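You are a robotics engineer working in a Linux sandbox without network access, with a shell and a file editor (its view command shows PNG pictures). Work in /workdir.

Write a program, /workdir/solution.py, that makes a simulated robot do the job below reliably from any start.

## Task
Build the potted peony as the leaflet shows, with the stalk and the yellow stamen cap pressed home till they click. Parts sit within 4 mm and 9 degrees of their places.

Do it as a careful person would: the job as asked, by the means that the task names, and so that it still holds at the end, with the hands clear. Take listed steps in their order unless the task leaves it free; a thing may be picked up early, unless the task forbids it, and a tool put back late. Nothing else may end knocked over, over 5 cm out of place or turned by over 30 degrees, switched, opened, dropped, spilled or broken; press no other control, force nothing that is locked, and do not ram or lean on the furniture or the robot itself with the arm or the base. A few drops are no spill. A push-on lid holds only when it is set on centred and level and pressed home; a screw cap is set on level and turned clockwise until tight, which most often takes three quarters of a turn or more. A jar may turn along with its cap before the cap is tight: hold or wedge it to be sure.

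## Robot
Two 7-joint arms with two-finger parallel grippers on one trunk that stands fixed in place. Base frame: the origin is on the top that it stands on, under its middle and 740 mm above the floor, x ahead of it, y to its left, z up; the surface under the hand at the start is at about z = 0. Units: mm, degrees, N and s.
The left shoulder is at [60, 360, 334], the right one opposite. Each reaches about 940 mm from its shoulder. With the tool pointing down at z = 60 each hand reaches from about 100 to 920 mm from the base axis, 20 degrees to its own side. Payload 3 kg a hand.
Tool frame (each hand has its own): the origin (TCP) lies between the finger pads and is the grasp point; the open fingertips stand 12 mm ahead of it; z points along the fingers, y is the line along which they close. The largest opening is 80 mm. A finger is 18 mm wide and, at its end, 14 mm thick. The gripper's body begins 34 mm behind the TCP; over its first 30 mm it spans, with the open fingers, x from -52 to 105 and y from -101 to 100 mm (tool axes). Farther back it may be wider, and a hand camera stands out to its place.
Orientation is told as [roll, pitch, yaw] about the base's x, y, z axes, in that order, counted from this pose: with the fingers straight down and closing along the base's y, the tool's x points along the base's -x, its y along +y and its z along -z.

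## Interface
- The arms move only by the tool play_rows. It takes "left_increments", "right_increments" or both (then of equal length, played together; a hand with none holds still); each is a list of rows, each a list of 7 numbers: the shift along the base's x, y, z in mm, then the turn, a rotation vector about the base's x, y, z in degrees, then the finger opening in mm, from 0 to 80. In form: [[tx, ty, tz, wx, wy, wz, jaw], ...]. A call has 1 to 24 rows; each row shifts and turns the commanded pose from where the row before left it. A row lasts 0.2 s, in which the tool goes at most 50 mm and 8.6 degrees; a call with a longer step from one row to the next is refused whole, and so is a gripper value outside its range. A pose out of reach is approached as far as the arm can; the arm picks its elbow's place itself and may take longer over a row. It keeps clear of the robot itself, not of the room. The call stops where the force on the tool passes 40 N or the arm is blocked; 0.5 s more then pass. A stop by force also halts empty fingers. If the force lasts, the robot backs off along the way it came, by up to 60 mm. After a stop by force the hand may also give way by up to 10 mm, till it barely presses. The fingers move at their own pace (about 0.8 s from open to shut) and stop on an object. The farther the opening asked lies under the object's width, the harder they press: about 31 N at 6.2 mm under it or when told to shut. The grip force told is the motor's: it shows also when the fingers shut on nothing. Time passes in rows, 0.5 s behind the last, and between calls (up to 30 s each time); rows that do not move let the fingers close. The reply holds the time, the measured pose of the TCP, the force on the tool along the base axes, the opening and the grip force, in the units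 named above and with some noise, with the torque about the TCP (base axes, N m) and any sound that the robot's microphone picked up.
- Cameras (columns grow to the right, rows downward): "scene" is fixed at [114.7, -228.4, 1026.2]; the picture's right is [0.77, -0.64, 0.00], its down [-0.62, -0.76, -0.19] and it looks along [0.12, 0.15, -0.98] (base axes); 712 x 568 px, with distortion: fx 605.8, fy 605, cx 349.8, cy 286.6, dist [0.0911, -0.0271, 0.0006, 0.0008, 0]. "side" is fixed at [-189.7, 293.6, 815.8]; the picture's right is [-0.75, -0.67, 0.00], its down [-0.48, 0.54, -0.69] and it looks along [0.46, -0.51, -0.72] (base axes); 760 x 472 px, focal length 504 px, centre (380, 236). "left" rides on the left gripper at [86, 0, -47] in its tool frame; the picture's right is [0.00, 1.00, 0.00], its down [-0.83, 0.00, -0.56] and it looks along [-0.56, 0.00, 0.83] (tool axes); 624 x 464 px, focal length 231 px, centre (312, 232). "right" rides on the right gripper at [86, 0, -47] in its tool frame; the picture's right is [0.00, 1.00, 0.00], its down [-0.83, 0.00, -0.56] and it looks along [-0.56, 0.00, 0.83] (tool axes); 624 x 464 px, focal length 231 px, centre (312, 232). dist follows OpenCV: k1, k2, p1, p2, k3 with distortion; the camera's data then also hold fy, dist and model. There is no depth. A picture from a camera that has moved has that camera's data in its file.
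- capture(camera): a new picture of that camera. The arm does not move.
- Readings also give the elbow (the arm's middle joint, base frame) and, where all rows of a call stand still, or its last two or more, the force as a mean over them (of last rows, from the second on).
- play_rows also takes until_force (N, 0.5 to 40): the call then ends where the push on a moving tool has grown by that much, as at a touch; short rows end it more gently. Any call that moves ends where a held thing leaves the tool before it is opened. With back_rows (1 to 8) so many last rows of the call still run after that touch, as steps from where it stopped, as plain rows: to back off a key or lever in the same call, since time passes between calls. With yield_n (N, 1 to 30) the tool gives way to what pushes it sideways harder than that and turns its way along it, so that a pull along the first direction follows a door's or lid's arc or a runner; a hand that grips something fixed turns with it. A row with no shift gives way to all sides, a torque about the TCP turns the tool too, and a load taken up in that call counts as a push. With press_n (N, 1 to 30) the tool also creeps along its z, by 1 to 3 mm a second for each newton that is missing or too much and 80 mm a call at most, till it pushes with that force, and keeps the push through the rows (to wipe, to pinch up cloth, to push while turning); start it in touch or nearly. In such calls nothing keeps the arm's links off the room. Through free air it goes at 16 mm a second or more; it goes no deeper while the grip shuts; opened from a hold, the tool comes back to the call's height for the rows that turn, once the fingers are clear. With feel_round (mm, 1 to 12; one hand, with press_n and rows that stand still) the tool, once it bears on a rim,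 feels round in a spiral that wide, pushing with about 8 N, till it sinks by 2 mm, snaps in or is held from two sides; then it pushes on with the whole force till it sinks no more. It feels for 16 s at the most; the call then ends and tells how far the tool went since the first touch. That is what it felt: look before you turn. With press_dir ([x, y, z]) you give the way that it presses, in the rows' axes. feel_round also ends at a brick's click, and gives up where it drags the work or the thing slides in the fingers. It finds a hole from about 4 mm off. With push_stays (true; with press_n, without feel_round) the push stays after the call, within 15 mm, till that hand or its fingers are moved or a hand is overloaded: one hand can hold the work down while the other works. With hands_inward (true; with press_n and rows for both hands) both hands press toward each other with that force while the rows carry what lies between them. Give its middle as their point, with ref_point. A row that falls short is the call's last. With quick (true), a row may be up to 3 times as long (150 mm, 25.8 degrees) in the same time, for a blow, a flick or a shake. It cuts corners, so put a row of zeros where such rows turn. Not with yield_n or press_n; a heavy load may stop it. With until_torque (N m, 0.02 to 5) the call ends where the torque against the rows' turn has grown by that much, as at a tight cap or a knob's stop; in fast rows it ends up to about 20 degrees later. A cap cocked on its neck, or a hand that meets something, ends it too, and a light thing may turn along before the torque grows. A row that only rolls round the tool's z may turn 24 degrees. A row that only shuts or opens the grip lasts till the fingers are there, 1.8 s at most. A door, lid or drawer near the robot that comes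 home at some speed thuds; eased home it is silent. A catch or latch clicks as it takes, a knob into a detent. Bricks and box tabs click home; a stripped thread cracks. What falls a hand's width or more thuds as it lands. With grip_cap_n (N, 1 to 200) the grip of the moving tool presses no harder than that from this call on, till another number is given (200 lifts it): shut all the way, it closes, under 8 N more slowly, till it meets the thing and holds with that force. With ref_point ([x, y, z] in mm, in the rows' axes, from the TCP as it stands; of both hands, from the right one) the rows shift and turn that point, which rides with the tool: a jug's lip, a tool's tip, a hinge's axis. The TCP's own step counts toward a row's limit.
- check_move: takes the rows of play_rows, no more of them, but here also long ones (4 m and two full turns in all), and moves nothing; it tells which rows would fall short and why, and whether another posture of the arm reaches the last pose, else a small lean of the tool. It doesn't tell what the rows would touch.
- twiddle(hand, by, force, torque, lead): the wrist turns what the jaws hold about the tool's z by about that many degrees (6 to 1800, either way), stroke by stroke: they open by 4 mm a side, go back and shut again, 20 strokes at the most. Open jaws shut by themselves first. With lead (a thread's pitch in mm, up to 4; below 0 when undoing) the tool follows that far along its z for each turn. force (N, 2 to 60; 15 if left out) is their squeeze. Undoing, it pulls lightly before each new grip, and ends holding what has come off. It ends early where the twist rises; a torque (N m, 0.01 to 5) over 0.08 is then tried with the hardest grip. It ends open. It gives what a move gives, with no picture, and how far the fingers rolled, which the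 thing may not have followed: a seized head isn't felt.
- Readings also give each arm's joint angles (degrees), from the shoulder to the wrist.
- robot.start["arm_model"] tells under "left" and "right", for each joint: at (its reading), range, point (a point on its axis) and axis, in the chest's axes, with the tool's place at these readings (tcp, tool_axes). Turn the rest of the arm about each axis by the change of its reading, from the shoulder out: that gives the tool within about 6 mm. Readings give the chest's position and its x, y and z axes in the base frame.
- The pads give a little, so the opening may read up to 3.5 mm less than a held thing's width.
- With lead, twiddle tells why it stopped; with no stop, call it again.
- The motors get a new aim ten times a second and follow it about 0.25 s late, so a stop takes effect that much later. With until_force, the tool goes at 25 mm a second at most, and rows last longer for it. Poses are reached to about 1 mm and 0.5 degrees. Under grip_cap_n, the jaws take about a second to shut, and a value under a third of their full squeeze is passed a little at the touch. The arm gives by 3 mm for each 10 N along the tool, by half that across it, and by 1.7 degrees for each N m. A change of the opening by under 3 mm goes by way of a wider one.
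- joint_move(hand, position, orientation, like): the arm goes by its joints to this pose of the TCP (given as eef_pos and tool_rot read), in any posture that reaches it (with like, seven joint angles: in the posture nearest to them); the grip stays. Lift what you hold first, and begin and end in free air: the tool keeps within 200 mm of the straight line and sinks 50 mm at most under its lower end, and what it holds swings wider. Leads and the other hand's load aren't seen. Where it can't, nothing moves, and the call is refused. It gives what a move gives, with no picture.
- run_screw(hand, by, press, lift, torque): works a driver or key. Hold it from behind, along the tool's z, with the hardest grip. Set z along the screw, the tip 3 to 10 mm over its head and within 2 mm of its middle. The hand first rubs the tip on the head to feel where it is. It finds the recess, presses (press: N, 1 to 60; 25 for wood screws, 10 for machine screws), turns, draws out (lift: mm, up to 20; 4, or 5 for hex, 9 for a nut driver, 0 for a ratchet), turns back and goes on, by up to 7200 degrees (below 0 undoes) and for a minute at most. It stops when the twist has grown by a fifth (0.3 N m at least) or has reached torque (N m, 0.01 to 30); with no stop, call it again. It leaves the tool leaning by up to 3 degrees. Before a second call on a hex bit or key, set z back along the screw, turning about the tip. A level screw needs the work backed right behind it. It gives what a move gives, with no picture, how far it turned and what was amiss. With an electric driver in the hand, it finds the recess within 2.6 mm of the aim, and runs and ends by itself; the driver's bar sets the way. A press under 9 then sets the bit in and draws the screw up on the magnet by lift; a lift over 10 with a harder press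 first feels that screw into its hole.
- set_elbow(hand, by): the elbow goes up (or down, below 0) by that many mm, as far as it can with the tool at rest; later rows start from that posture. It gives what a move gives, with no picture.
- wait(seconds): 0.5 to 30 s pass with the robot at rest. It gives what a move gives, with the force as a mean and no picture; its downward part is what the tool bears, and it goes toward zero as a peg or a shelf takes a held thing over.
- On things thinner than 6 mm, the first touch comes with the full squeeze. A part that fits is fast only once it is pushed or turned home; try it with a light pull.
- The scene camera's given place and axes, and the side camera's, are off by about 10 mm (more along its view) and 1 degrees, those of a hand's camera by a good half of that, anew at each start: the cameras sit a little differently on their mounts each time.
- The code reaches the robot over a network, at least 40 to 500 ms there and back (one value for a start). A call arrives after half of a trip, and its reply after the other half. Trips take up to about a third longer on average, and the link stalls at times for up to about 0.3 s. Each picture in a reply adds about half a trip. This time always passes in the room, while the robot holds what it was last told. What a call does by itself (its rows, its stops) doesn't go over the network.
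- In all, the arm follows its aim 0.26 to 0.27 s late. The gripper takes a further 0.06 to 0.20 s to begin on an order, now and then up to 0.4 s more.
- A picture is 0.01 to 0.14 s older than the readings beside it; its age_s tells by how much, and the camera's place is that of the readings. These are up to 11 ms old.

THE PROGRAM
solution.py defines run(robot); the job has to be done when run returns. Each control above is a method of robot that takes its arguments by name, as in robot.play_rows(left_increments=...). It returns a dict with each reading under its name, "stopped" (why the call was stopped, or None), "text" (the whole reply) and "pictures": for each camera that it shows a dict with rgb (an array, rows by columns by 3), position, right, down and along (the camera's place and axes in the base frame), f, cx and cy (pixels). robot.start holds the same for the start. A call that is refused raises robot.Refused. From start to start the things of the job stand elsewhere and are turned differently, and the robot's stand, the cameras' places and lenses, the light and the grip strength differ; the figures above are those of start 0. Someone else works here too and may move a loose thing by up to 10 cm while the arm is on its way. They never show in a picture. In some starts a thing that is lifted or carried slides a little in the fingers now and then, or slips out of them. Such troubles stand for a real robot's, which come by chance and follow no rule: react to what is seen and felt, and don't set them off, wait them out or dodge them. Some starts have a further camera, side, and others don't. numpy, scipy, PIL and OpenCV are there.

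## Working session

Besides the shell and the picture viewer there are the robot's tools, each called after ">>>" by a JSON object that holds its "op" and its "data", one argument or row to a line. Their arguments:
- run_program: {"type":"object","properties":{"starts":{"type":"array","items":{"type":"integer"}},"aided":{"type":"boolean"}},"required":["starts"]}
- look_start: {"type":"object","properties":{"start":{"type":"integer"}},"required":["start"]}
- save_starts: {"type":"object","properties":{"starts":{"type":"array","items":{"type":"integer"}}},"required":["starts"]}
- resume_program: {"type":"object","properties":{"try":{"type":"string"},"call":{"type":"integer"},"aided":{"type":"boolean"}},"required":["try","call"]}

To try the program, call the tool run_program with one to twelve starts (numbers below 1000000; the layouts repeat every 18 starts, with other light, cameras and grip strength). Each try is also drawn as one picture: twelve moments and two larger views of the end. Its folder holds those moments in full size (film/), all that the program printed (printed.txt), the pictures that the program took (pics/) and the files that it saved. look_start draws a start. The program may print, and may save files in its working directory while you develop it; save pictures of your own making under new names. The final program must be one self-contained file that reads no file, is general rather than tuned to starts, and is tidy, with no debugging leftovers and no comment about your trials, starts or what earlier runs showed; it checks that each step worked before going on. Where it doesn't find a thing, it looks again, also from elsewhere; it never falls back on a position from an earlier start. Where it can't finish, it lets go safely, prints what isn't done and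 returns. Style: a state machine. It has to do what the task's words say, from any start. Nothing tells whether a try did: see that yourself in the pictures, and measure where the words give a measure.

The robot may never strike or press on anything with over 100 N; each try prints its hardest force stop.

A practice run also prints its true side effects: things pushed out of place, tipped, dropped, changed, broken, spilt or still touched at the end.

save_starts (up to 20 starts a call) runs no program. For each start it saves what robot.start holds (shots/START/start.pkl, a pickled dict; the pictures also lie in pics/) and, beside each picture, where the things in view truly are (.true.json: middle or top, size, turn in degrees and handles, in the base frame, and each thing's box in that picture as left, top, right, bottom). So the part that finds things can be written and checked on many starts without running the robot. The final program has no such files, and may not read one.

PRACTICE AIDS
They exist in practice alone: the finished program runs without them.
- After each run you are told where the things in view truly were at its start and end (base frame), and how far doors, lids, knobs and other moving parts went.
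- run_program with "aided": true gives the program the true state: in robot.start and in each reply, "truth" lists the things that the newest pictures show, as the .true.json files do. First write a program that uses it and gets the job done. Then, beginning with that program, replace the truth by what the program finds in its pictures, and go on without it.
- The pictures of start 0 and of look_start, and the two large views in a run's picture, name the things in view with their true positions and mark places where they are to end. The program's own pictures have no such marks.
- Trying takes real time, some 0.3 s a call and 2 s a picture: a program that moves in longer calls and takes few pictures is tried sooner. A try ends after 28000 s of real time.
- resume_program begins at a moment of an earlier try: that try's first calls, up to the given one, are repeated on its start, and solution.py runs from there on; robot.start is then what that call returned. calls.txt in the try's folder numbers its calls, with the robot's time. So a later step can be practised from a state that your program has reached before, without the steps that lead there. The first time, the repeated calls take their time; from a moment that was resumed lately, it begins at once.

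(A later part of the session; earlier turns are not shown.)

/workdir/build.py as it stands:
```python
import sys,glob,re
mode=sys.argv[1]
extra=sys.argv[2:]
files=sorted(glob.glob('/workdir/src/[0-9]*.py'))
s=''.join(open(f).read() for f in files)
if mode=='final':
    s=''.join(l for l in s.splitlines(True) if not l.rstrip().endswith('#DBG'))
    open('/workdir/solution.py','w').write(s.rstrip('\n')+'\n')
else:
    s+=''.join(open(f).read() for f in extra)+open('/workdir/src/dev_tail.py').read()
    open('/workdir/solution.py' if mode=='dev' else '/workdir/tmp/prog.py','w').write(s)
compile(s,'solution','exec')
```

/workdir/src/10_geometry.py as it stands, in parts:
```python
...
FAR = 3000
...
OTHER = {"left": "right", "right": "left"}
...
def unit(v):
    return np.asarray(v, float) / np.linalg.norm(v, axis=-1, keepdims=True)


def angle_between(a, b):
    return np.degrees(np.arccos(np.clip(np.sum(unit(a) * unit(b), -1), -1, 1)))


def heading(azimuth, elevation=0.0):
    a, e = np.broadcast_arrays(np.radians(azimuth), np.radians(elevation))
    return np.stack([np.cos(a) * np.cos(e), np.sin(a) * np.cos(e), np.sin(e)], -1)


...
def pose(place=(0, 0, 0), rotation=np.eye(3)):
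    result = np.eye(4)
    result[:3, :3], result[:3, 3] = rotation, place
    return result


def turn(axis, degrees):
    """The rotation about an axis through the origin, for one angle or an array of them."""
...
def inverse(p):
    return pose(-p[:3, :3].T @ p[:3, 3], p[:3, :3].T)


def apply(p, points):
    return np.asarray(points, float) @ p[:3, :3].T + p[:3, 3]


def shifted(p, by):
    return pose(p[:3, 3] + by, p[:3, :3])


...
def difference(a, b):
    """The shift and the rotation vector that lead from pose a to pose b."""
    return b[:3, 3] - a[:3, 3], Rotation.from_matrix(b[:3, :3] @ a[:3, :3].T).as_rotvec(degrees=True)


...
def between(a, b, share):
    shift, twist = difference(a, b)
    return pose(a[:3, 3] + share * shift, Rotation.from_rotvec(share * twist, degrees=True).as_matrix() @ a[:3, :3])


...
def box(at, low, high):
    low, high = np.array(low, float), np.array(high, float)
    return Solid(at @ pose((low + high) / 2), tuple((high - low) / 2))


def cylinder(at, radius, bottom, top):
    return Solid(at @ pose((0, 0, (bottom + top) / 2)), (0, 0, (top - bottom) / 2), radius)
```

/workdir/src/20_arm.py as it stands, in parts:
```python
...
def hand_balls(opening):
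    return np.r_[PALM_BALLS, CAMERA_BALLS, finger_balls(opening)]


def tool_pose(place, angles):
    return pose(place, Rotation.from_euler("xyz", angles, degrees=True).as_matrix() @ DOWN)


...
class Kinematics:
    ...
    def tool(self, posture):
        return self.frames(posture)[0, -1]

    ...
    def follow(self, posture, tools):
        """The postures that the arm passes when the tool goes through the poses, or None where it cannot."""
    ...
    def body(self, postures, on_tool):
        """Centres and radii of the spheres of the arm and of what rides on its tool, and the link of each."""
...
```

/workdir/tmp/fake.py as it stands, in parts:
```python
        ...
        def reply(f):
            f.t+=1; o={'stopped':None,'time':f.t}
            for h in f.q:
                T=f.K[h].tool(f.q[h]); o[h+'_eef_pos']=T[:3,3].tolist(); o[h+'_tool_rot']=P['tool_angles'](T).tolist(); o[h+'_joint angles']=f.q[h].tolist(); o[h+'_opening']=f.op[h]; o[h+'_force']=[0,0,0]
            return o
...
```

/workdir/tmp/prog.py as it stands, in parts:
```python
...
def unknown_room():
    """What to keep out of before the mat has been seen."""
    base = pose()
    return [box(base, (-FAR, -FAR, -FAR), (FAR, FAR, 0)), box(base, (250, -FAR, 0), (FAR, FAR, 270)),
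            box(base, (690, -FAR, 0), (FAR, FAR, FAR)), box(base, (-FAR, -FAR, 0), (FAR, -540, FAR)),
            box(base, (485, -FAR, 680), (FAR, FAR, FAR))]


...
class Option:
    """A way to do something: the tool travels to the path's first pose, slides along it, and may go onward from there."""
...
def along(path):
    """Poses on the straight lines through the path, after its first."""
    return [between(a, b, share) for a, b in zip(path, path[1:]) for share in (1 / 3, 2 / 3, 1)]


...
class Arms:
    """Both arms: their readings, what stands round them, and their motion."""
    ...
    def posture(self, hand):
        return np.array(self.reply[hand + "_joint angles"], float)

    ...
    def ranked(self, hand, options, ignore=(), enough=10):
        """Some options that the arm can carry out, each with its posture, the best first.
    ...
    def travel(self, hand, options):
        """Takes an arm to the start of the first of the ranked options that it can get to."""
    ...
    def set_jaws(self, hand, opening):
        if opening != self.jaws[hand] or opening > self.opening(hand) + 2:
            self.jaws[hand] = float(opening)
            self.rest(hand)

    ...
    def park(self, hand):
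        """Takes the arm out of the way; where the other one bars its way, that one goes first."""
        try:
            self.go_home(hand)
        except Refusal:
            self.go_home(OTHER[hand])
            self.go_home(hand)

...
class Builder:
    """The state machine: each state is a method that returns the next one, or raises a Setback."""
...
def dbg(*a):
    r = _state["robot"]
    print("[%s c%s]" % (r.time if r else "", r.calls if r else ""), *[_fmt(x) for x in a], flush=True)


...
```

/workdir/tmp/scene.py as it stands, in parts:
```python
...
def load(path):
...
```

```bash
cd /workdir; ls runs | tail -8; grep -n "medium petal" runs/025_start48/printed.txt | head -5; sed -n '/pick \[.medium/,$p' runs/025_start48/printed.txt | cut -c1-170 | head -90; cat tmp/v1.py; cat tmp/scene.py
```

```text
023_start50
023_start52
023_start53
024_start47
025_start17
025_start48
025_start7
025_start9
29:[143.2 c69] look_ahead ['medium petal ring'] right s14 cpu 44
30:[143.2 c69] next_part ['medium petal ring'] right s15 cpu 44
209:[915.4 c453] find ['medium petal ring'] right s91 cpu 180
212:[932.9 c462] pick ['medium petal ring'] right s92 cpu 186
215:medium petal ring: the fingers did not get round it: None
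[932.9 c462] pick ['medium petal ring'] right s92 cpu 186
[946.0 c467]   still at [0.62] [189] [0. 0. 0.]
[951.9 c471]   beware right 28.13
medium petal ring: the fingers did not get round it: None
[951.9 c471] recover ['medium petal ring'] right s93 cpu 187
[954.4 c473] find ['medium petal ring'] right s94 cpu 187
[970.0 c481]   fit [81, 82] [1.05 1.09] [69. 69.] [142. 142. 141. 144.] [ 185.1 -340.2   -0.2] z[0.041 0.034 0.999]
[970.0 c481]   fit [81, 82] [0.75 0.1 ] [57. 57.] [ -5.   4. -11.  -5.] [ 192.5 -347.5   34.9] z[-0.214 -0.184 -0.959]
[970.0 c481] pick ['medium petal ring'] right s95 cpu 194
[1002.4 c491]   still at [0.71] [181] [0. 0. 0.]
[1010.4 c495]   beware left 409.72
medium petal ring: the fingers did not get round it: None
[1010.4 c495] recover ['medium petal ring'] left s96 cpu 204
[1014.1 c497] find ['medium petal ring'] left s97 cpu 204
[1038.2 c510]   fit [84, 85] [1.03 1.09] [69. 69.] [140. 139. 140. 140.] [ 185.6 -340.2    0.2] z[0.017 0.029 0.999]
[1038.2 c510]   fit [84, 85] [0.04 0.74] [57. 57.] [-17.  -7. -12.  -9.] [ 191.9 -331.8   27.1] z[-0.24   0.132 -0.962]
[1038.2 c510] pick ['medium petal ring'] right s98 cpu 212
[1069.6 c520]   still at [0.71] [182] [0. 0. 0.]
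[1076.2 c524]   beware left 420.05
medium petal ring: the fingers did not get round it: None
[1076.2 c524] recover ['medium petal ring'] left s99 cpu 221
[1079.7 c526] find ['medium petal ring'] left s100 cpu 221
[1088.2 c532]   fit [87, 88] [1.13 1.07] [69. 69.] [159. 160. 158. 159.] [ 185.8 -339.5   -0.3] z[-0.008 -0.011  1.   ]
[1088.2 c532]   fit [87, 88] [0.67 0.04] [57. 57.] [-22. -22.  -9.   4.] [ 192.5 -333.4   32.4] z[-0.108 -0.375 -0.921]
[1088.2 c532] pick ['medium petal ring'] left s101 cpu 226
[1136.6 c547]   still at [0.7] [182] [0. 0. 0.]
[1141.2 c549]   beware left 433.11
medium petal ring: the fingers did not get round it: None
[1141.2 c549] recover ['medium petal ring'] left s102 cpu 237
[1144.1 c551] find ['medium petal ring'] left s103 cpu 237
[1154.7 c557]   fit [90, 91] [1.14 0.96] [69. 69.] [138. 139. 139. 138.] [ 185.4 -339.6   -0.7] z[-0.006  0.004  1.   ]
[1154.7 c557]   fit [90, 91] [0.63 0.08] [57. 57.] [-18. -18. -26. -20.] [ 189.6 -335.1   28.2] z[ 0.035 -0.109 -0.993]
[1154.7 c557] pick ['medium petal ring'] left s104 cpu 242
[1190.8 c568]   still at [0.72] [181] [0. 0. 0.]
[1198.5 c572]   beware left 402.85
medium petal ring: the fingers did not get round it: None
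[1198.5 c572] recover ['medium petal ring'] left s105 cpu 254
[1202.0 c574] find ['medium petal ring'] left s106 cpu 254
[1210.9 c580]   fit [93, 94] [1.15 1.07] [69. 69.] [155. 154. 155. 155.] [ 185.4 -339.3   -0.7] z[-0.004 -0.014  1.   ]
[1210.9 c580]   fit [93, 94] [0.72 0.06] [57. 57.] [-28.  -5.   7.  16.] [ 194.7 -333.5   34.9] z[-0.353 -0.259 -0.899]
[1210.9 c580] pick ['medium petal ring'] left s107 cpu 259
[1250.0 c594]   still at [0.7] [181] [0. 0. 0.]
[1256.5 c598]   beware left 428.15
medium petal ring: the fingers did not get round it: None
[1256.5 c598] recover ['medium petal ring'] left s108 cpu 269
[1259.5 c600] find ['medium petal ring'] left s109 cpu 269
[1282.6 c613]   fit [96, 97] [1.09 0.98] [69. 69.] [160. 160. 160. 160.] [ 185.2 -339.9   -0.2] z[0.021 0.013 1.   ]
[1282.6 c613]   fit [96, 97] [0.01 0.78] [57. 57.] [ -9.   6. -22. -17.] [ 186.6 -348.5   30.1] z[-0.237  0.02  -0.971]
[1282.6 c613] pick ['medium petal ring'] right s110 cpu 277
[1307.9 c620]   still at [0.7] [181] [0. 0. 0.]
[1314.9 c624]   beware left 396.50
medium petal ring: the fingers did not get round it: None
[1314.9 c624] recover ['medium petal ring'] left s111 cpu 286
[1317.9 c626] find ['medium petal ring'] left s112 cpu 286
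[1343.8 c640]   fit [99, 100] [1.05 1.06] [69. 69.] [138. 139. 138. 138.] [ 185.3 -340.2   -0.2] z[0.032 0.043 0.999]
[1343.8 c640]   fit [99, 100] [0.04 0.76] [57. 57.] [ -5. -20. -30. -16.] [ 186.5 -330.2   28.7] z[-0.24   0.088 -0.967]
[1343.8 c640] pick ['medium petal ring'] right s113 cpu 294
[1373.2 c647]   still at [0.58] [163] [0. 0. 0.]
[1381.7 c651]   beware left 439.10
medium petal ring: the fingers did not get round it: None
[1381.7 c651] recover ['medium petal ring'] left s114 cpu 304
[1385.3 c653] find ['medium petal ring'] left s115 cpu 305
[1406.7 c663]   fit [102, 103] [1.07 1.02] [69. 69.] [169. 168. 169. 168.] [ 185.4 -339.5   -0.3] z[ 0.01  -0.002  1.   ]
[1406.7 c663]   fit [102, 103] [0.13 0.69] [57. 57.] [ -9.  -9. -18.   2.] [ 196.6 -334.6   33.1] z[-0.304  0.096 -0.948]
[1406.7 c663] pick ['medium petal ring'] right s116 cpu 312
[1435.2 c670]   still at [0.73] [182] [0. 0. 0.]
[1442.0 c674]   beware left 422.50
medium petal ring: the fingers did not get round it: None
[1442.0 c674] recover ['medium petal ring'] left s117 cpu 323
[1444.7 c676] find ['medium petal ring'] left s118 cpu 323
[1456.0 c682]   fit [105, 106] [0.99 1.13] [69. 69.] [139. 138. 139. 139.] [ 185.6 -339.9   -0.3] z[-0.006  0.007  1.   ]
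[1456.0 c682]   fit [105, 106] [0.1  0.69] [57. 57.] [-19.   7. -26.  10.] [ 194.3 -333.6   34.2] z[-0.323 -0.305 -0.896]
[1456.0 c682] pick ['medium petal ring'] left s119 cpu 329
[1494.0 c693]   still at [0.53] [159] [0. 0. 0.]
[1501.8 c697]   beware left 403.32
medium petal ring: the fingers did not get round it: None
[1501.8 c697] recover ['medium petal ring'] left s120 cpu 340
[1505.3 c699] find ['medium petal ring'] left s121 cpu 340
[1519.3 c706]   fit [108, 109] [1.09 1.02] [69. 69.] [145. 145. 145. 145.] [ 185.1 -339.9   -0.7] z[0.022 0.016 1.   ]
[1519.3 c706]   fit [108, 109] [0.07 0.66] [57. 57.] [-16. -30. -28.  -2.] [ 187.1 -344.7   28.2] z[ 0.124  0.151 -0.981]
[1519.3 c706] pick ['medium petal ring'] left s122 cpu 346
[1566.5 c718]   still at [0.65] [182] [0. 0. 0.]
[1573.2 c722]   beware left 429.25
medium petal ring: the fingers did not get round it: None
[1573.2 c722] recover ['medium petal ring'] left s123 cpu 358
[1576.1 c724] finish ['medium petal ring'] left s124 cpu 358
Not done: medium petal ring, small petal ring, stamen cap
[1587.6 c729] cpu 356.88 pictures 110 MB 305
import sys; sys.path.insert(0,'/workdir/tmp')
from scene import *
import glob,pickle
for f in sorted(glob.glob('runs/025_start48/s*.pkl')):
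    d=pickle.load(open(f,'rb'))
    if d['state']=='recover':
        b=load(f); h=b.hand; r=d['reply']
        q=np.array(r[h+'_joint angles']); T=tool_pose(r[h+'_eef_pos'],r[h+'_tool_rot'])
        pl=Planner(b.arms,h); c,rad,l=pl.arm.body(q,hand_balls(28))
        print(f[-8:],h,q.round(),T[:3,3].round(1),T[:3,2].round(2),'slack',pl.arm.slack(q).round(1),'force',r[h+'_force'])
        print('     self',[least_gaps(c,rad,l<=a,m).round() for a,m in ((0,l>=6),(2,l>=6),(2,l==5),(2,l==4))], 'other', sphere_clearances(b.arms.spheres(OTHER[h]),c[:,l>=2],rad[l>=2]))
"""a builder in a made-up state, on the kinematic stand-in"""
import sys,time,numpy as np
sys.path.insert(0,'/workdir/tmp')
from fake import make
P={}; exec(open('/workdir/tmp/prog.py').read(),P); globals().update({k:v for k,v in P.items() if not k.startswith('__')})
def scene(name,pot,mat=(365,0)):
    f=make(P,17); P['_state']['robot']=spy=Spy(f,save=False); b=Builder(spy); b.mat=pose((*mat,0)); b.casts={1:1}
    b.arms.room=table_and_mat(b.mat)+furniture(b.mat)
    b.todo=list(PARTS)[list(PARTS).index(name):]
    b.remember('pot',pose(pot))
    for n in b.built[1:]: b.remember(n,b.plant@pose(seat_height(n)*Z))
    for h in HANDS: b.arms.park(h)
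    return b
def load(path):
    import pickle
    d=pickle.load(open(path,'rb')); f=make(P,17); P['_state']['robot']=spy=Spy(f,save=False); b=Builder(spy)
    for k,v in d['b'].items(): setattr(b,k,Grip(**v['grip']) if isinstance(v,dict) and 'grip' in v else Option(**v['option']) if isinstance(v,dict) and 'option' in v else v)
    for k,v in d['arms'].items(): setattr(b.arms,k,v)
    b.arms.things={n:[Solid(**s) for s in ss] for n,ss in d['things'].items()}
    b.arms.room=table_and_mat(b.mat)+furniture(b.mat)
    for h in HANDS: f.q[h]=np.array(d['reply'][h+'_joint angles']); f.op[h]=d['reply'][h+'_opening']
    if "pot" in b.places: b.remember("pot",b.plant)
    b.arms.reply=f.reply(); print('state',d['state'],[b.name],b.hand,'setbacks',b.setbacks)
    return b
def why(b,hand,options,ignore=()):
    from collections import Counter
    pl=Planner(b.arms,hand); S=Solids(b.arms.solids(ignore)); out=Counter(); best={}
    named=[('stand',s) for s in robot_stand()]+[('room%d'%i,s) for i,s in enumerate(b.arms.room)]+[(n,s) for n,ss in b.arms.things.items() for s in ss]
    def culprit(tools,sp,ign):
        c=sp[:,:3]@np.array(tools)[:,:3,:3].transpose(0,2,1)+np.array(tools)[:,None,:3,3]
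        return min([(sphere_clearances(pl.other_arm,c,sp[:,3]).min(),'otherarm')]+[(Solids([s]).clearances(c,sp[:,3]).min(),n) for n,s in named if n not in ign])
    for o in options:
        steps=along(o.path); loaded=b.arms.on_tool(hand,o.opening)
        g=pl.hand_gaps(steps,hand_balls(o.opening),S).min() if steps else 45
        if g<SNUG: k='slide:'+culprit(steps,hand_balls(o.opening),ignore)[1]
        elif (g:=pl.hand_gaps(o.path[:1],loaded,pl.solids)[0])<(5 if steps else VIEW_ROOM): k='start:'+culprit(o.path[:1],loaded,())[1]
        elif not len(ps:=pl.arm.solutions(o.path[0])): k='noIK'
        elif (g:=pl.gaps(ps,loaded,pl.solids).max())<4: k='armgap'
        elif pl.with_posture(o,S) is None: k='glide'
        else: k='OK'
        out[k]+=1; best[k]=max(best.get(k,-99),g)
        if k=='armgap' and g>-8:
            q=ps[pl.gaps(ps,loaded,pl.solids).argmax()]; c,r,l=pl.arm.body(q,loaded); m=l>=2; print('      armgap %.1f'%g,q.round(),'solids %.0f other %.0f'%(pl.solids.clearances(c[:,m],r[m]+ARM_ROOM*(l[m]<7))[0],sphere_clearances(pl.other_arm,c[:,m],r[m])[0])) if out[k]%5==1 else 0
    print('  ',hand,len(options),{k:(v,round(float(best[k]),1)) for k,v in out.items()})
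def why_pick(b):
    r=b.arms.ranked
    for h in HANDS:
        b.arms.park(OTHER[h]); b.arms.ranked=lambda hand,options,ignore=(),enough=10: why(b,hand,options,ignore)
        b.takings(h,b.places[b.name]); b.arms.ranked=r
```

View /workdir/runs/025_start48/film.png

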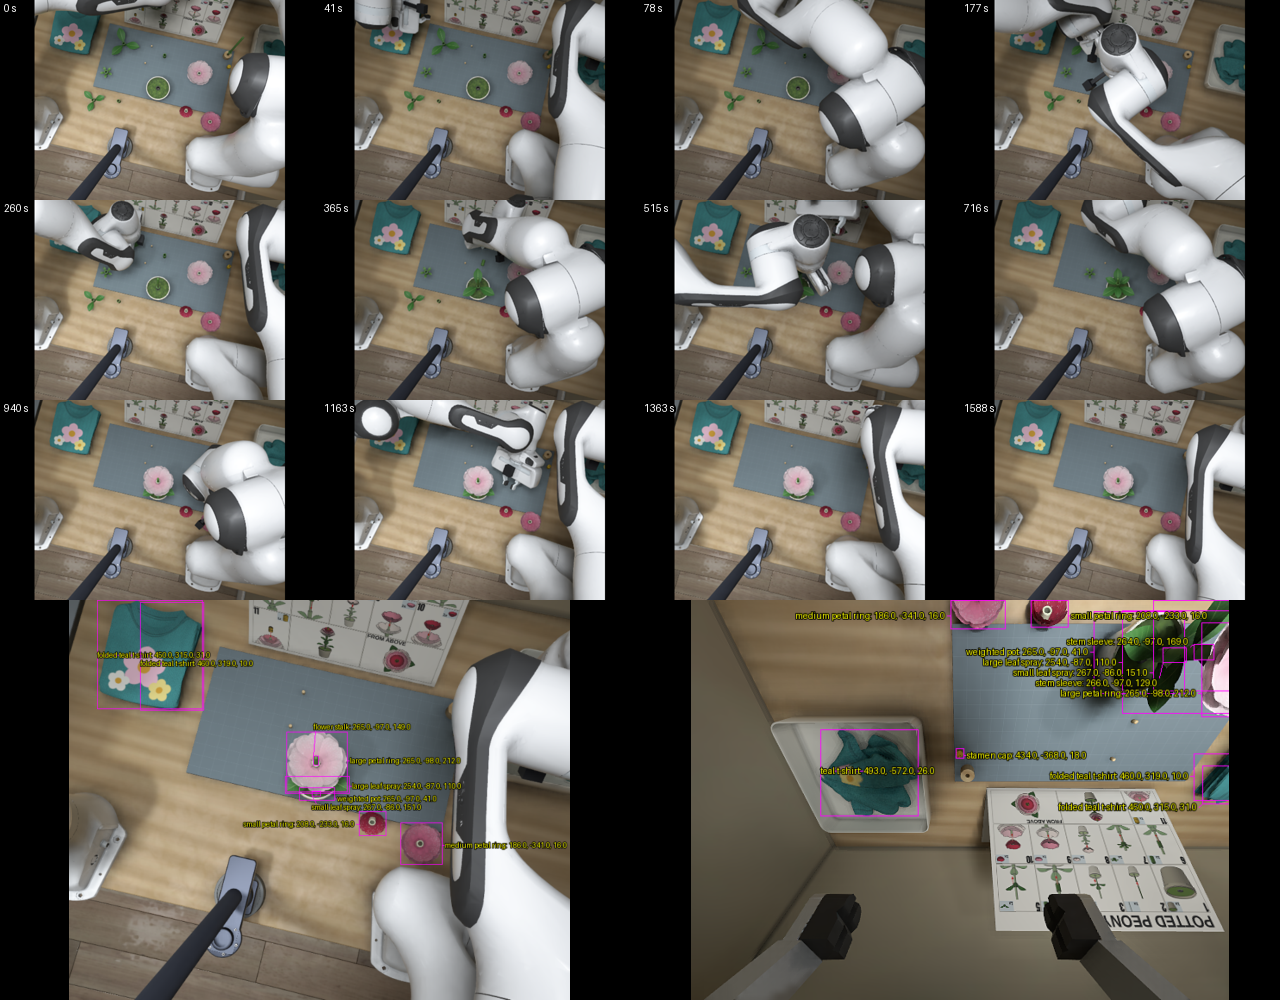

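```bash
cd /workdir; cat > src/dev_why.py <<'EOF'


class Why(Builder):
    def get_bearings(self):
        Builder.get_bearings(self)
        self.todo = self.todo[1:]
        self.early = ["medium petal ring"]
        self.stays_in_reach = lambda places: False
        arms = self.arms
        slide = arms.slide
        def told(hand, goal, pace=15.0, **limits):
            shift, twist = difference(arms.tool(hand), goal)
            rows = [[*map(float, np.r_[shift, twist] / 8), arms.jaws[hand]]] * 8
            o = arms.robot.check_move(**{hand + "_increments": rows})
            stopped = slide(hand, goal, pace, **limits)
            if np.linalg.norm(difference(arms.tool(hand), goal)[0]) > 3:
                dbg("CHECK", {k: v for k, v in o.items() if k not in ("pictures",)})
                dbg("TEXT", arms.reply["text"])
            return stopped
        arms.slide = told
        return self.find

    def next_part(self):
        return self.finish

    def recover(self):
        return Builder.recover(self) if self.setbacks < 2 else self.finish


def run(robot):
    Why(robot).run()
EOF
python3 build.py dev src/dev_why.py; cat tmp/ed.py; grep -l "The peony is built" runs/*_start12/printed.txt runs/*_start30/printed.txt 2>/dev/null
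```

```text
def sub(f,a,b,n=1):
    f='/workdir/src/'+f; s=open(f).read(); assert s.count(a)>=1,(f,a); open(f,'w').write(s.replace(a,b) if n==0 else s.replace(a,b,n))
def cut(f,a,b,new):
    f='/workdir/src/'+f; s=open(f).read(); i=s.index(a); j=s.index(b,i) if b else len(s); open(f,'w').write(s[:i]+new+s[j:])
```

>>> {"op": "run_program", "data": {
  "starts": [48]
}}

```text
start 48: the program ran to its end; ended at 308 s after 155 calls; force stops 0; side effects: none; picture: runs/026_start48/film.png
truly, at the start (base frame, mm): weighted pot middle [265.0, -97.0, 41.0], turned -169.0 degrees; large leaf spray middle [431.0, 80.0, 18.0], turned -90.0 degrees; stem sleeve middle [182.0, 55.0, 13.0], turned -170.0 degrees; small leaf spray middle [168.0, 172.0, 10.0], turned 58.0 degrees; stem sleeve middle [418.0, -90.0, 21.0], turned -113.0 degrees; calyx middle [293.0, 136.0, 15.0], turned -31.0 degrees; large petal ring middle [377.0, -251.0, 24.0], turned -76.0 degrees; medium petal ring middle [186.0, -341.0, 16.0], turned 88.0 degrees; small petal ring middle [208.0, -233.0, 16.0], turned 113.0 degrees; flower stalk middle [482.0, -351.0, 113.0], turned -90.0 degrees; stamen cap middle [434.0, -368.0, 18.0], turned -132.0 degrees; leaflet middle [626.0, -91.0, 133.0], turned -90.0 degrees; peony board middle [365.0, -100.0, 18.0], turned -90.0 degrees; teal t-shirt middle [493.0, -572.0, 26.0]; shirt basket middle [495.0, -580.0, 30.0], turned -90.0 degrees
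truly, at the end (base frame, mm): weighted pot middle [265.0, -97.0, 41.0], turned -169.0 degrees; large leaf spray middle [431.0, 80.0, 18.0], turned -90.0 degrees; stem sleeve middle [182.0, 55.0, 13.0], turned -170.0 degrees; small leaf spray middle [168.0, 172.0, 10.0], turned 58.0 degrees; stem sleeve middle [418.0, -90.0, 21.0], turned -113.0 degrees; calyx middle [293.0, 136.0, 15.0], turned -31.0 degrees; large petal ring middle [377.0, -251.0, 24.0], turned -76.0 degrees; medium petal ring middle [186.0, -341.0, 16.0], turned 88.0 degrees; small petal ring middle [208.0, -233.0, 16.0], turned 113.0 degrees; flower stalk middle [482.0, -351.0, 113.0], turned -90.0 degrees; stamen cap middle [434.0, -368.0, 18.0], turned -132.0 degrees; folded teal t-shirt middle [450.0, 315.0, 31.0], turned -89.0 degrees; folded teal t-shirt middle [460.0, 319.0, 10.0], turned -91.0 degrees; teal t-shirt middle [493.0, -572.0, 26.0]; shirt basket middle [495.0, -580.0, 30.0], turned -90.0 degrees
.05 1.05] [69. 69.] [150. 149. 150. 151.] [ 186.3 -339.8   -0.1] z[-0.007  0.011  1.   ]
[249.4 c128]   fit [25, 26] [0.14 0.52] [57. 57.] [-17. -23.  -9. -13.] [ 200.4 -327.4   42.4] z[-0.25   0.085 -0.965]
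[249.4 c128] pick ['medium petal ring'] right s9 cpu 67
[272.5 c132] refused left [ 13.   8.  20. 112. -73. 109.   4.] [  28.   51.   43.   79. -146.  149.   12.]
[272.5 c133] refused left [ 13.   8.  20. 112. -73. 109.   4.] [  20.   29.   32.   96. -109.  129.    8.]
[276.1 c136] refused left [  21.   29.   31.   96. -109.  129.    8.] [  28.   51.   43.   79. -146.  149.   12.]
[287.5 c143]   still at [0.62] [183] [0. 0. 0.]
[295.5 c151]   beware left 429.08
[295.5 c151] CHECK {'stopped': None, 'text': "left hand would fall short: row 3, 4, 5, 6, 7, 8 (row 3: the arm would meet the robot's body; short by 4.0 mm and 0.0 degrees; no clear posture reaches the last pose from here; it does with the tool turned by [-9.0, 11.0, 5.0] degrees about the base axes)", 'left hand would fall short': "row 3, 4, 5, 6, 7, 8 (row 3: the arm would meet the robot's body; short by 4.0 mm and 0.0 degrees; no clear posture reaches the last pose from here; it does with the tool turned by [-9.0, 11.0, 5.0] degrees about the base axes)"}
[295.5 c151] TEXT time: 295.5
left_eef_pos: [233.8, -342.3, 55.2]
left_tool_rot: [-26.3, 1.3, -93.7]
left_force: [0.6, -0.1, 0.8]
left_ft_torque: [-0.01, 0.01, 0.0]
left_opening: 22.8
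left_finger_force: 0.0
left_joint angles: [69.2, 60.3, 2.2, 65.0, 23.3, 68.5, -34.2]
left_elbow: [168.4, 62.1, 419.7]
left hand out of reach, approached as far as the arm can: row 2 (row 2: the arm would meet the robot's body; short by 4.0 mm and 0.0 degrees)
right_eef_pos: [419.9, -379.9, 380.1]
right_tool_rot: [-0.2, 0.2, -0.1]
right_force: [-0.9, -0.3, 0.1]
right_ft_torque: [-0.01, 0.01, 0.01]
right_opening: 80.0
right_finger_force: 0.0
right_joint angles: [1.2, -35.6, -3.6, 145.2, -2.4, 70.6, -0.8]
right_elbow: [-55.7, -368.4, 640.1]
left joints allow a turn about the tool's z of: [190.0, -160.0]
chest position: [0.1, 0.1, 333.9]
chest axes: [[1.0, 0.0, 0.0], [0.0, 1.0, 0.0], [0.0, 0.0, 1.0]]
medium petal ring: the fingers did not get round it: None
[295.5 c151] recover ['medium petal ring'] left s10 cpu 79
[295.5 c151] finish ['medium petal ring'] left s11 cpu 79
Not done: stalk, large leaf spray, lower sleeve, small leaf spray, upper sleeve, calyx, large petal ring, medium petal ring, small petal ring, stamen cap
[307.4 c155] cpu 78.90 pictures 27 MB 326
```

```bash
cd /workdir; grep -B4 -A3 beware runs/025_start9/printed.txt | cut -c1-160; cat > src/dev_bound.py <<'EOF'


import re
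def run(robot):
    arms = Arms(robot)
    arms.room = [box(pose(), (-FAR, -FAR, -FAR), (FAR, FAR, 0)), box(pose(), (200, -FAR, 0), (FAR, FAR, 60))] + unknown_room()[2:]
    arms.room += [cylinder(pose((482, -351, 0)), 40, 0, 235), box(pose(), (520, -FAR, 0), (FAR, FAR, 300))]
    rng = np.random.default_rng(1)
    out = []
    for hand in ("right", "left"):
        arms.park(OTHER[hand])
        arms.set_jaws(hand, 28)
        for yaw in range(0, 360, 45):
            views = [Option(k, [tool_pose((x, -340 + y, 130), (0, 0, yaw))], 28) for k, (x, y) in enumerate([(300, 0), (330, 0), (300, 60), (330, 80)])]
            try:
                arms.travel(hand, arms.ranked(hand, views))
            except Setback as e:
                dbg("skip", hand, yaw, e); continue
            here, q = arms.tool(hand), arms.posture(hand)
            for _ in range(14):
                az, lean = rng.uniform(0, 360), rng.uniform(0, 35)
                tilt = turn(heading(az), lean)[:3, :3] @ turn(Z, rng.uniform(-20, 20))[:3, :3] @ here[:3, :3]
                a = rng.uniform(-50, 70); z = rng.uniform(15, 60)
                first = pose(np.array([60, -360, z]) + 250 * heading(a), tilt)
                shift, twist = difference(here, first)
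                step = -8 * heading(a)
                rows = [[*map(float, np.r_[shift, twist]), 28.0]] + [[*map(float, step), 0, 0, 0, 28.0]] * 23
                text = robot.check_move(**{hand + "_increments": rows})["text"]
                m = re.search(r"\(row (\d+): ([^;]*); short by ([\d.]+) mm", text)
                if not m or int(m.group(1)) == 1: continue
                edge = shifted(first, step * (int(m.group(1)) - 1) - unit(step) * float(m.group(3)))
                passed = arms.kinematics[hand].follow(q, along([here, between(here, first, .5), first, edge]))
                if passed is None: continue
                out.append(dict(hand=hand, q=passed[-1], other=arms.posture(OTHER[hand]), tool=edge, why=m.group(2), text=text))
        arms.park(hand)
    pickle.dump(out, open("bound.pkl", "wb"))
    dbg(len(out))


_run2 = run
EOF
python3 build.py dev src/dev_bound.py
```

```text
[1314.1 c675] refused right [ 57.   0. -15. 168. 105.  20.  13.] [101.  19. -23. 164. 150. -20.  77.]
[1316.2 c677] refused right [ 79.  10. -20. 166. 128.  -1.  45.] [101.  19. -23. 164. 150. -20.  77.]
[1317.9 c679] refused right [ 92.  15. -25. 164. 143. -10.  57.] [101.  19. -23. 164. 150. -20.  77.]
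[1319.5 c681] refused right [ 99.  18. -26. 164. 148. -15.  65.] [101.  19. -23. 164. 150. -20.  77.]
[1319.5 c681]   beware right 32.85
[1322.4 c684]   still at [0.52] [189] [0. 0. 0.]
[1331.3 c690]   shut 12.60 11 [-0.25 -0.17  2.  ] 26.00
[1334.1 c692] deliver ['medium petal ring'] right s110 cpu 233
--
[1548.5 c805] refused right [  37.    7.  -22.  167. -137.  -23.  -82.] [  49.    9.  -34.  168. -139.  -27.  -86.]
[1549.8 c807] refused right [  37.    7.  -22.  167. -139.  -24.  -83.] [  49.    9.  -34.  168. -139.  -27.  -86.]
[1551.3 c809] refused right [  37.    8.  -22.  168. -140.  -25.  -83.] [  49.    9.  -34.  168. -139.  -27.  -86.]
[1551.3 c810] refused right [  37.    8.  -22.  168. -140.  -25.  -83.] [  43.    8.  -28.  168. -139.  -26.  -85.]
[1551.3 c810]   beware right 38.37
[1551.3 c810] no route
[1551.3 c810]   options 3 right
[1577.2 c820]   still at [0.61] [116] [-1.  0.  0.]
--
[1784.6 c919]   seat [-0.58 -0.79  0.79] 0.31 0.25
[1784.6 c919] press_home ['stamen cap'] right s144 cpu 327
[1800.9 c925] heard snap
[1800.9 c925]   pressed [0.37 0.14 9.19] [-0.4, 0.7, 1.4]
[1802.7 c926]   beware right 272.38
[1802.7 c926]   pressed [0.97 1.04 9.49] [-2.1, -2.3, 19.8]
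[1804.8 c927]   beware right 278.40
[1804.8 c927] check ['stamen cap'] right s145 cpu 328
[1818.9 c935]   fit [134, 135] [0.69 0.75] [79. 79.] [62.] [345.2   0.1 245.9] z[-0.024  0.022  0.999]
[1818.9 c935]   seat [-0.31 -0.55 -0.04] 1.89 0.10
```

>>> {"op": "run_program", "data": {
  "starts": [48]
}}

```text
start 48: the program ran to its end; ended at 165 s after 261 calls; force stops 0; side effects: none; picture: runs/027_start48/film.png
truly, at the start (base frame, mm): weighted pot middle [265.0, -97.0, 41.0], turned -169.0 degrees; large leaf spray middle [431.0, 80.0, 18.0], turned -90.0 degrees; stem sleeve middle [182.0, 55.0, 13.0], turned -170.0 degrees; small leaf spray middle [168.0, 172.0, 10.0], turned 58.0 degrees; stem sleeve middle [418.0, -90.0, 21.0], turned -113.0 degrees; calyx middle [293.0, 136.0, 15.0], turned -31.0 degrees; large petal ring middle [377.0, -251.0, 24.0], turned -76.0 degrees; medium petal ring middle [186.0, -341.0, 16.0], turned 88.0 degrees; small petal ring middle [208.0, -233.0, 16.0], turned 113.0 degrees; flower stalk middle [482.0, -351.0, 113.0], turned -90.0 degrees; stamen cap middle [434.0, -368.0, 18.0], turned -132.0 degrees; leaflet middle [626.0, -91.0, 133.0], turned -90.0 degrees; peony board middle [365.0, -100.0, 18.0], turned -90.0 degrees; teal t-shirt middle [493.0, -572.0, 26.0]; shirt basket middle [495.0, -580.0, 30.0], turned -90.0 degrees
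truly, at the end (base frame, mm): weighted pot middle [265.0, -97.0, 41.0], turned -169.0 degrees; large leaf spray middle [431.0, 80.0, 18.0], turned -90.0 degrees; stem sleeve middle [182.0, 55.0, 13.0], turned -170.0 degrees; small leaf spray middle [168.0, 172.0, 10.0], turned 58.0 degrees; stem sleeve middle [418.0, -90.0, 21.0], turned -113.0 degrees; calyx middle [293.0, 136.0, 15.0], turned -31.0 degrees; large petal ring middle [377.0, -251.0, 24.0], turned -76.0 degrees; medium petal ring middle [186.0, -341.0, 16.0], turned 88.0 degrees; small petal ring middle [208.0, -233.0, 16.0], turned 113.0 degrees; flower stalk middle [482.0, -351.0, 113.0], turned -90.0 degrees; stamen cap middle [434.0, -368.0, 18.0], turned -132.0 degrees; folded teal t-shirt middle [450.0, 315.0, 31.0], turned -89.0 degrees; folded teal t-shirt middle [460.0, 319.0, 10.0], turned -91.0 degrees; teal t-shirt middle [493.0, -572.0, 26.0]; shirt basket middle [495.0, -580.0, 30.0], turned -90.0 degrees
[165.1 c261] 79
[165.1 c261] cpu 5.66 pictures 0 MB 114
```

```bash
cd /workdir; python3 build.py lib; cat > tmp/v2.py <<'EOF'
import sys; sys.path.insert(0,'/workdir/tmp')
from scene import *
import pickle
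b=load('runs/023_start48/s084.pkl'); K=b.arms.kinematics
out=pickle.load(open('runs/027_start48/bound.pkl','rb'))
from collections import Counter
print(Counter((o['hand'],o['why']) for o in out))
for o in out:
    if 'body' not in o['why']: continue
    h=o['hand']; c,r,l=K[h].body(o['q'],hand_balls(28)); c=c[0]
    qb=o['q'] if h=='right' else o['other']
    c2,r2,l2=K['right'].body(qb,hand_balls(28)); c2=c2[0]
    m=l>=5; n=l2<=2
    D=cdist(c[m],c2[n])-r[m][:,None]-r2[n]; i,j=np.unravel_index(D.argmin(),D.shape)
    idx=np.nonzero(m)[0][i]; loc=apply(inverse(o['tool']),c[idx])
    print(h[0],'%5.1f'%D.min(),'link',l[m][i],loc.round(),r[m][i],'base',l2[n][j],c2[n][j].round(),'| tcp',o['tool'][:3,3].round(),'lean %.0f'%angle_between(o['tool'][:3,2],-Z))
EOF
OMP_NUM_THREADS=1 python3 tmp/v2.py
```

```text
state pick ['medium petal ring'] right setbacks 0
Counter({('left', "the arm would meet the robot's body"): 59, ('left', 'the arm would meet the other arm'): 13, ('right', "the arm would meet the robot's body"): 7})
r  26.2 link 8 [ 95.  -8. -64.] 21.5 base 0 [  60. -360.  111.] | tcp [ 178. -190.   36.] lean 30
r  24.0 link 8 [ 95.  -8. -64.] 21.5 base 0 [  60. -360.  111.] | tcp [ 216. -245.   53.] lean 0
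r  21.3 link 8 [ 95.  -8. -64.] 21.5 base 0 [  60. -360.  111.] | tcp [ 175. -238.   58.] lean 7
r   9.8 link 6 [   0.    0. -242.] 54.0 base 2 [ 106. -301.  334.] | tcp [ 206. -190.   55.] lean 24
r  27.2 link 8 [ 95.  -8. -64.] 21.5 base 0 [  60. -360.  111.] | tcp [ 219. -219.   46.] lean 3
r  25.6 link 8 [ 95.   8. -64.] 21.5 base 0 [  60. -360.  111.] | tcp [ 237. -259.   36.] lean 13
r  34.3 link 8 [-11. -89. -45.] 12.0 base 0 [  60. -360.  111.] | tcp [ 212. -397.   23.] lean 32
l  24.0 link 6 [  -0.   -0. -242.] 54.0 base 2 [  80. -288.  334.] | tcp [ 188. -207.   38.] lean 3
l   5.5 link 5 [ 122.  110. -224.] 44.0 base 2 [  80. -288.  334.] | tcp [ 253. -327.   24.] lean 19
l  19.9 link 5 [ 117.   12. -207.] 58.0 base 2 [  80. -288.  334.] | tcp [ 235. -328.   57.] lean 30
l   1.2 link 5 [ 111.   40. -207.] 58.0 base 2 [  80. -288.  334.] | tcp [ 172. -250.   31.] lean 26
l  22.4 link 6 [   0.   -0. -242.] 54.0 base 2 [  80. -288.  334.] | tcp [ 143. -217.   43.] lean 13
l  -2.4 link 6 [   0.   -0. -242.] 54.0 base 2 [  80. -288.  334.] | tcp [ 169. -189.   27.] lean 26
l  20.6 link 5 [ 146.   44. -246.] 44.0 base 2 [  80. -288.  334.] | tcp [ 241. -385.   32.] lean 24
l  10.8 link 6 [   0.   -0. -242.] 54.0 base 2 [  80. -288.  334.] | tcp [ 140. -195.   25.] lean 1
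l  36.2 link 8 [ 11. -89. -45.] 12.0 base 0 [  60. -360.  111.] | tcp [ 139. -220.   57.] lean 32
l  25.4 link 5 [  44.  109. -207.] 58.0 base 2 [  80. -288.  334.] | tcp [ 205. -211.   55.] lean 4
l   6.2 link 5 [  97.  121. -242.] 44.0 base 2 [  80. -288.  334.] | tcp [ 222. -337.   31.] lean 25
l   3.8 link 5 [  47.  108. -207.] 58.0 base 2 [  80. -288.  334.] | tcp [ 182. -232.   28.] lean 23
l  14.0 link 5 [  59.  102. -207.] 58.0 base 2 [  80. -288.  334.] | tcp [ 174. -205.   22.] lean 27
l  28.0 link 8 [ 11.  89. -45.] 12.0 base 0 [  48. -360.   11.] | tcp [ 211. -249.   17.] lean 3
l  27.9 link 8 [ 95.   8. -64.] 21.5 base 0 [  60. -360.  111.] | tcp [ 177. -195.   54.] lean 6
l  30.8 link 8 [  0.  88. -62.] 19.0 base 0 [  60. -360.  111.] | tcp [ 258. -371.   47.] lean 24
l   9.9 link 6 [   0.   -0. -242.] 54.0 base 2 [  80. -288.  334.] | tcp [ 204. -239.   47.] lean 3
l   9.1 link 5 [ -57.  103. -207.] 58.0 base 2 [  80. -288.  334.] | tcp [ 243. -310.   43.] lean 16
l  22.6 link 8 [ 11.  89. -45.] 12.0 base 0 [  48. -360.   11.] | tcp [ 203. -239.   21.] lean 3
l   9.4 link 6 [   0.   -0. -242.] 54.0 base 2 [  80. -288.  334.] | tcp [ 165. -172.   18.] lean 14
l  -6.4 link 5 [-110.   41. -207.] 58.0 base 2 [  80. -288.  334.] | tcp [ 186. -368.   54.] lean 33
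l  32.1 link 8 [ 11.  89. -45.] 12.0 base 0 [  60. -360.  111.] | tcp [ 137. -194.   51.] lean 12
l -15.2 link 5 [-142.  -33. -253.] 44.0 base 2 [  80. -288.  334.] | tcp [ 219. -367.   24.] lean 9
l  18.7 link 6 [   0.    0. -242.] 54.0 base 2 [  80. -288.  334.] | tcp [ 142. -171.   53.] lean 2
l   9.4 link 6 [   0.    0. -242.] 54.0 base 2 [  80. -288.  334.] | tcp [ 180. -178.   38.] lean 16
l  20.9 link 6 [   0.    0. -242.] 54.0 base 2 [  80. -288.  334.] | tcp [ 180. -181.   49.] lean 26
l  14.1 link 5 [ -99.  -64. -207.] 58.0 base 2 [  80. -288.  334.] | tcp [ 219. -276.   27.] lean 5
l   2.5 link 6 [  -0.    0. -242.] 54.0 base 2 [  80. -288.  334.] | tcp [ 169. -214.   29.] lean 12
l -32.3 link 5 [ -91.  -74. -207.] 58.0 base 2 [  80. -288.  334.] | tcp [ 214. -287.   46.] lean 10
l  -6.6 link 5 [-104.  -56. -207.] 58.0 base 2 [  80. -288.  334.] | tcp [ 187. -290.   20.] lean 21
l -33.8 link 5 [ -86.  -81. -207.] 58.0 base 2 [  80. -288.  334.] | tcp [ 164. -239.   57.] lean 34
l -32.0 link 5 [ -72.  -93. -207.] 58.0 base 2 [  80. -288.  334.] | tcp [ 211. -283.   40.] lean 14
l  -9.6 link 5 [ -59. -102. -207.] 58.0 base 1 [  60. -360.  174.] | tcp [ 230. -363.   22.] lean 11
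l   8.9 link 6 [  -0.    0. -242.] 54.0 base 2 [  80. -288.  334.] | tcp [ 159. -151.   24.] lean 22
l  22.7 link 5 [-118.   -3. -207.] 58.0 base 2 [  80. -288.  334.] | tcp [ 137. -223.   50.] lean 34
l  -1.6 link 6 [  -0.    0. -242.] 54.0 base 2 [  80. -288.  334.] | tcp [ 151. -227.   30.] lean 8
l  31.1 link 8 [-41.  11. -54.] 14.0 base 0 [  48. -360.   11.] | tcp [ 164. -258.   17.] lean 17
l   1.6 link 5 [ -20. -160. -232.] 44.0 base 2 [  80. -288.  334.] | tcp [ 192. -333.   32.] lean 29
l -27.4 link 5 [  40. -155. -234.] 44.0 base 2 [  80. -288.  334.] | tcp [ 217. -298.   41.] lean 16
l  11.8 link 5 [ -64.  -99. -207.] 58.0 base 2 [  80. -288.  334.] | tcp [ 155. -257.   21.] lean 22
l  32.0 link 8 [ -7. -26.  11.] 2.0 base 0 [  48. -360.   11.] | tcp [ 192. -307.   19.] lean 30
l -18.2 link 5 [   7. -117. -207.] 58.0 base 2 [  80. -288.  334.] | tcp [ 198. -297.   35.] lean 8
l  11.1 link 6 [  -0.   -0. -242.] 54.0 base 2 [  80. -288.  334.] | tcp [ 188. -244.   28.] lean 9
l  32.7 link 8 [ -7. -26.  11.] 2.0 base 0 [  48. -360.   11.] | tcp [ 144. -245.   58.] lean 33
l  29.5 link 8 [-11. -89. -45.] 12.0 base 0 [  48. -360.   11.] | tcp [ 256. -306.   36.] lean 34
l  25.9 link 8 [-11. -89. -45.] 12.0 base 0 [  48. -360.   11.] | tcp [ 177. -276.   37.] lean 24
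l  20.0 link 7 [  -0.  -73. -127.] 32.0 base 0 [  60. -360.  111.] | tcp [ 300. -367.   27.] lean 33
l  17.1 link 5 [  -4. -142. -255.] 44.0 base 2 [  80. -288.  334.] | tcp [ 243. -404.   49.] lean 32
l  35.0 link 8 [-11. -89. -45.] 12.0 base 0 [  48. -360.   11.] | tcp [ 203. -239.   36.] lean 17
l -19.1 link 5 [ 124.  -77. -253.] 44.0 base 2 [  80. -288.  334.] | tcp [ 262. -373.   55.] lean 11
l  21.8 link 7 [  -0.  -73. -127.] 32.0 base 0 [  60. -360.  111.] | tcp [ 298. -360.   32.] lean 32
l  -8.4 link 5 [ 115.  -23. -207.] 58.0 base 2 [  80. -288.  334.] | tcp [ 213. -277.   42.] lean 20
l -16.9 link 5 [ 112.  -36. -207.] 58.0 base 1 [  60. -360.  174.] | tcp [ 234. -402.   36.] lean 15
l   3.4 link 5 [ 114.  -29. -207.] 58.0 base 1 [  60. -360.  174.] | tcp [ 291. -328.   23.] lean 23
l  -9.2 link 6 [  -0.   -0. -242.] 54.0 base 2 [  80. -288.  334.] | tcp [ 254. -206.   46.] lean 31
l  12.2 link 6 [  -0.   -0. -242.] 54.0 base 2 [  80. -288.  334.] | tcp [ 233. -217.   58.] lean 10
l  24.8 link 6 [  -0.   -0. -242.] 54.0 base 2 [  80. -288.  334.] | tcp [ 150. -172.   46.] lean 13
l  24.4 link 7 [  -0.  -74. -127.] 32.0 base 0 [  60. -360.  111.] | tcp [ 288. -266.   20.] lean 35
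l   4.7 link 6 [  -0.   -0. -242.] 54.0 base 2 [  80. -288.  334.] | tcp [ 229. -178.   34.] lean 33
```

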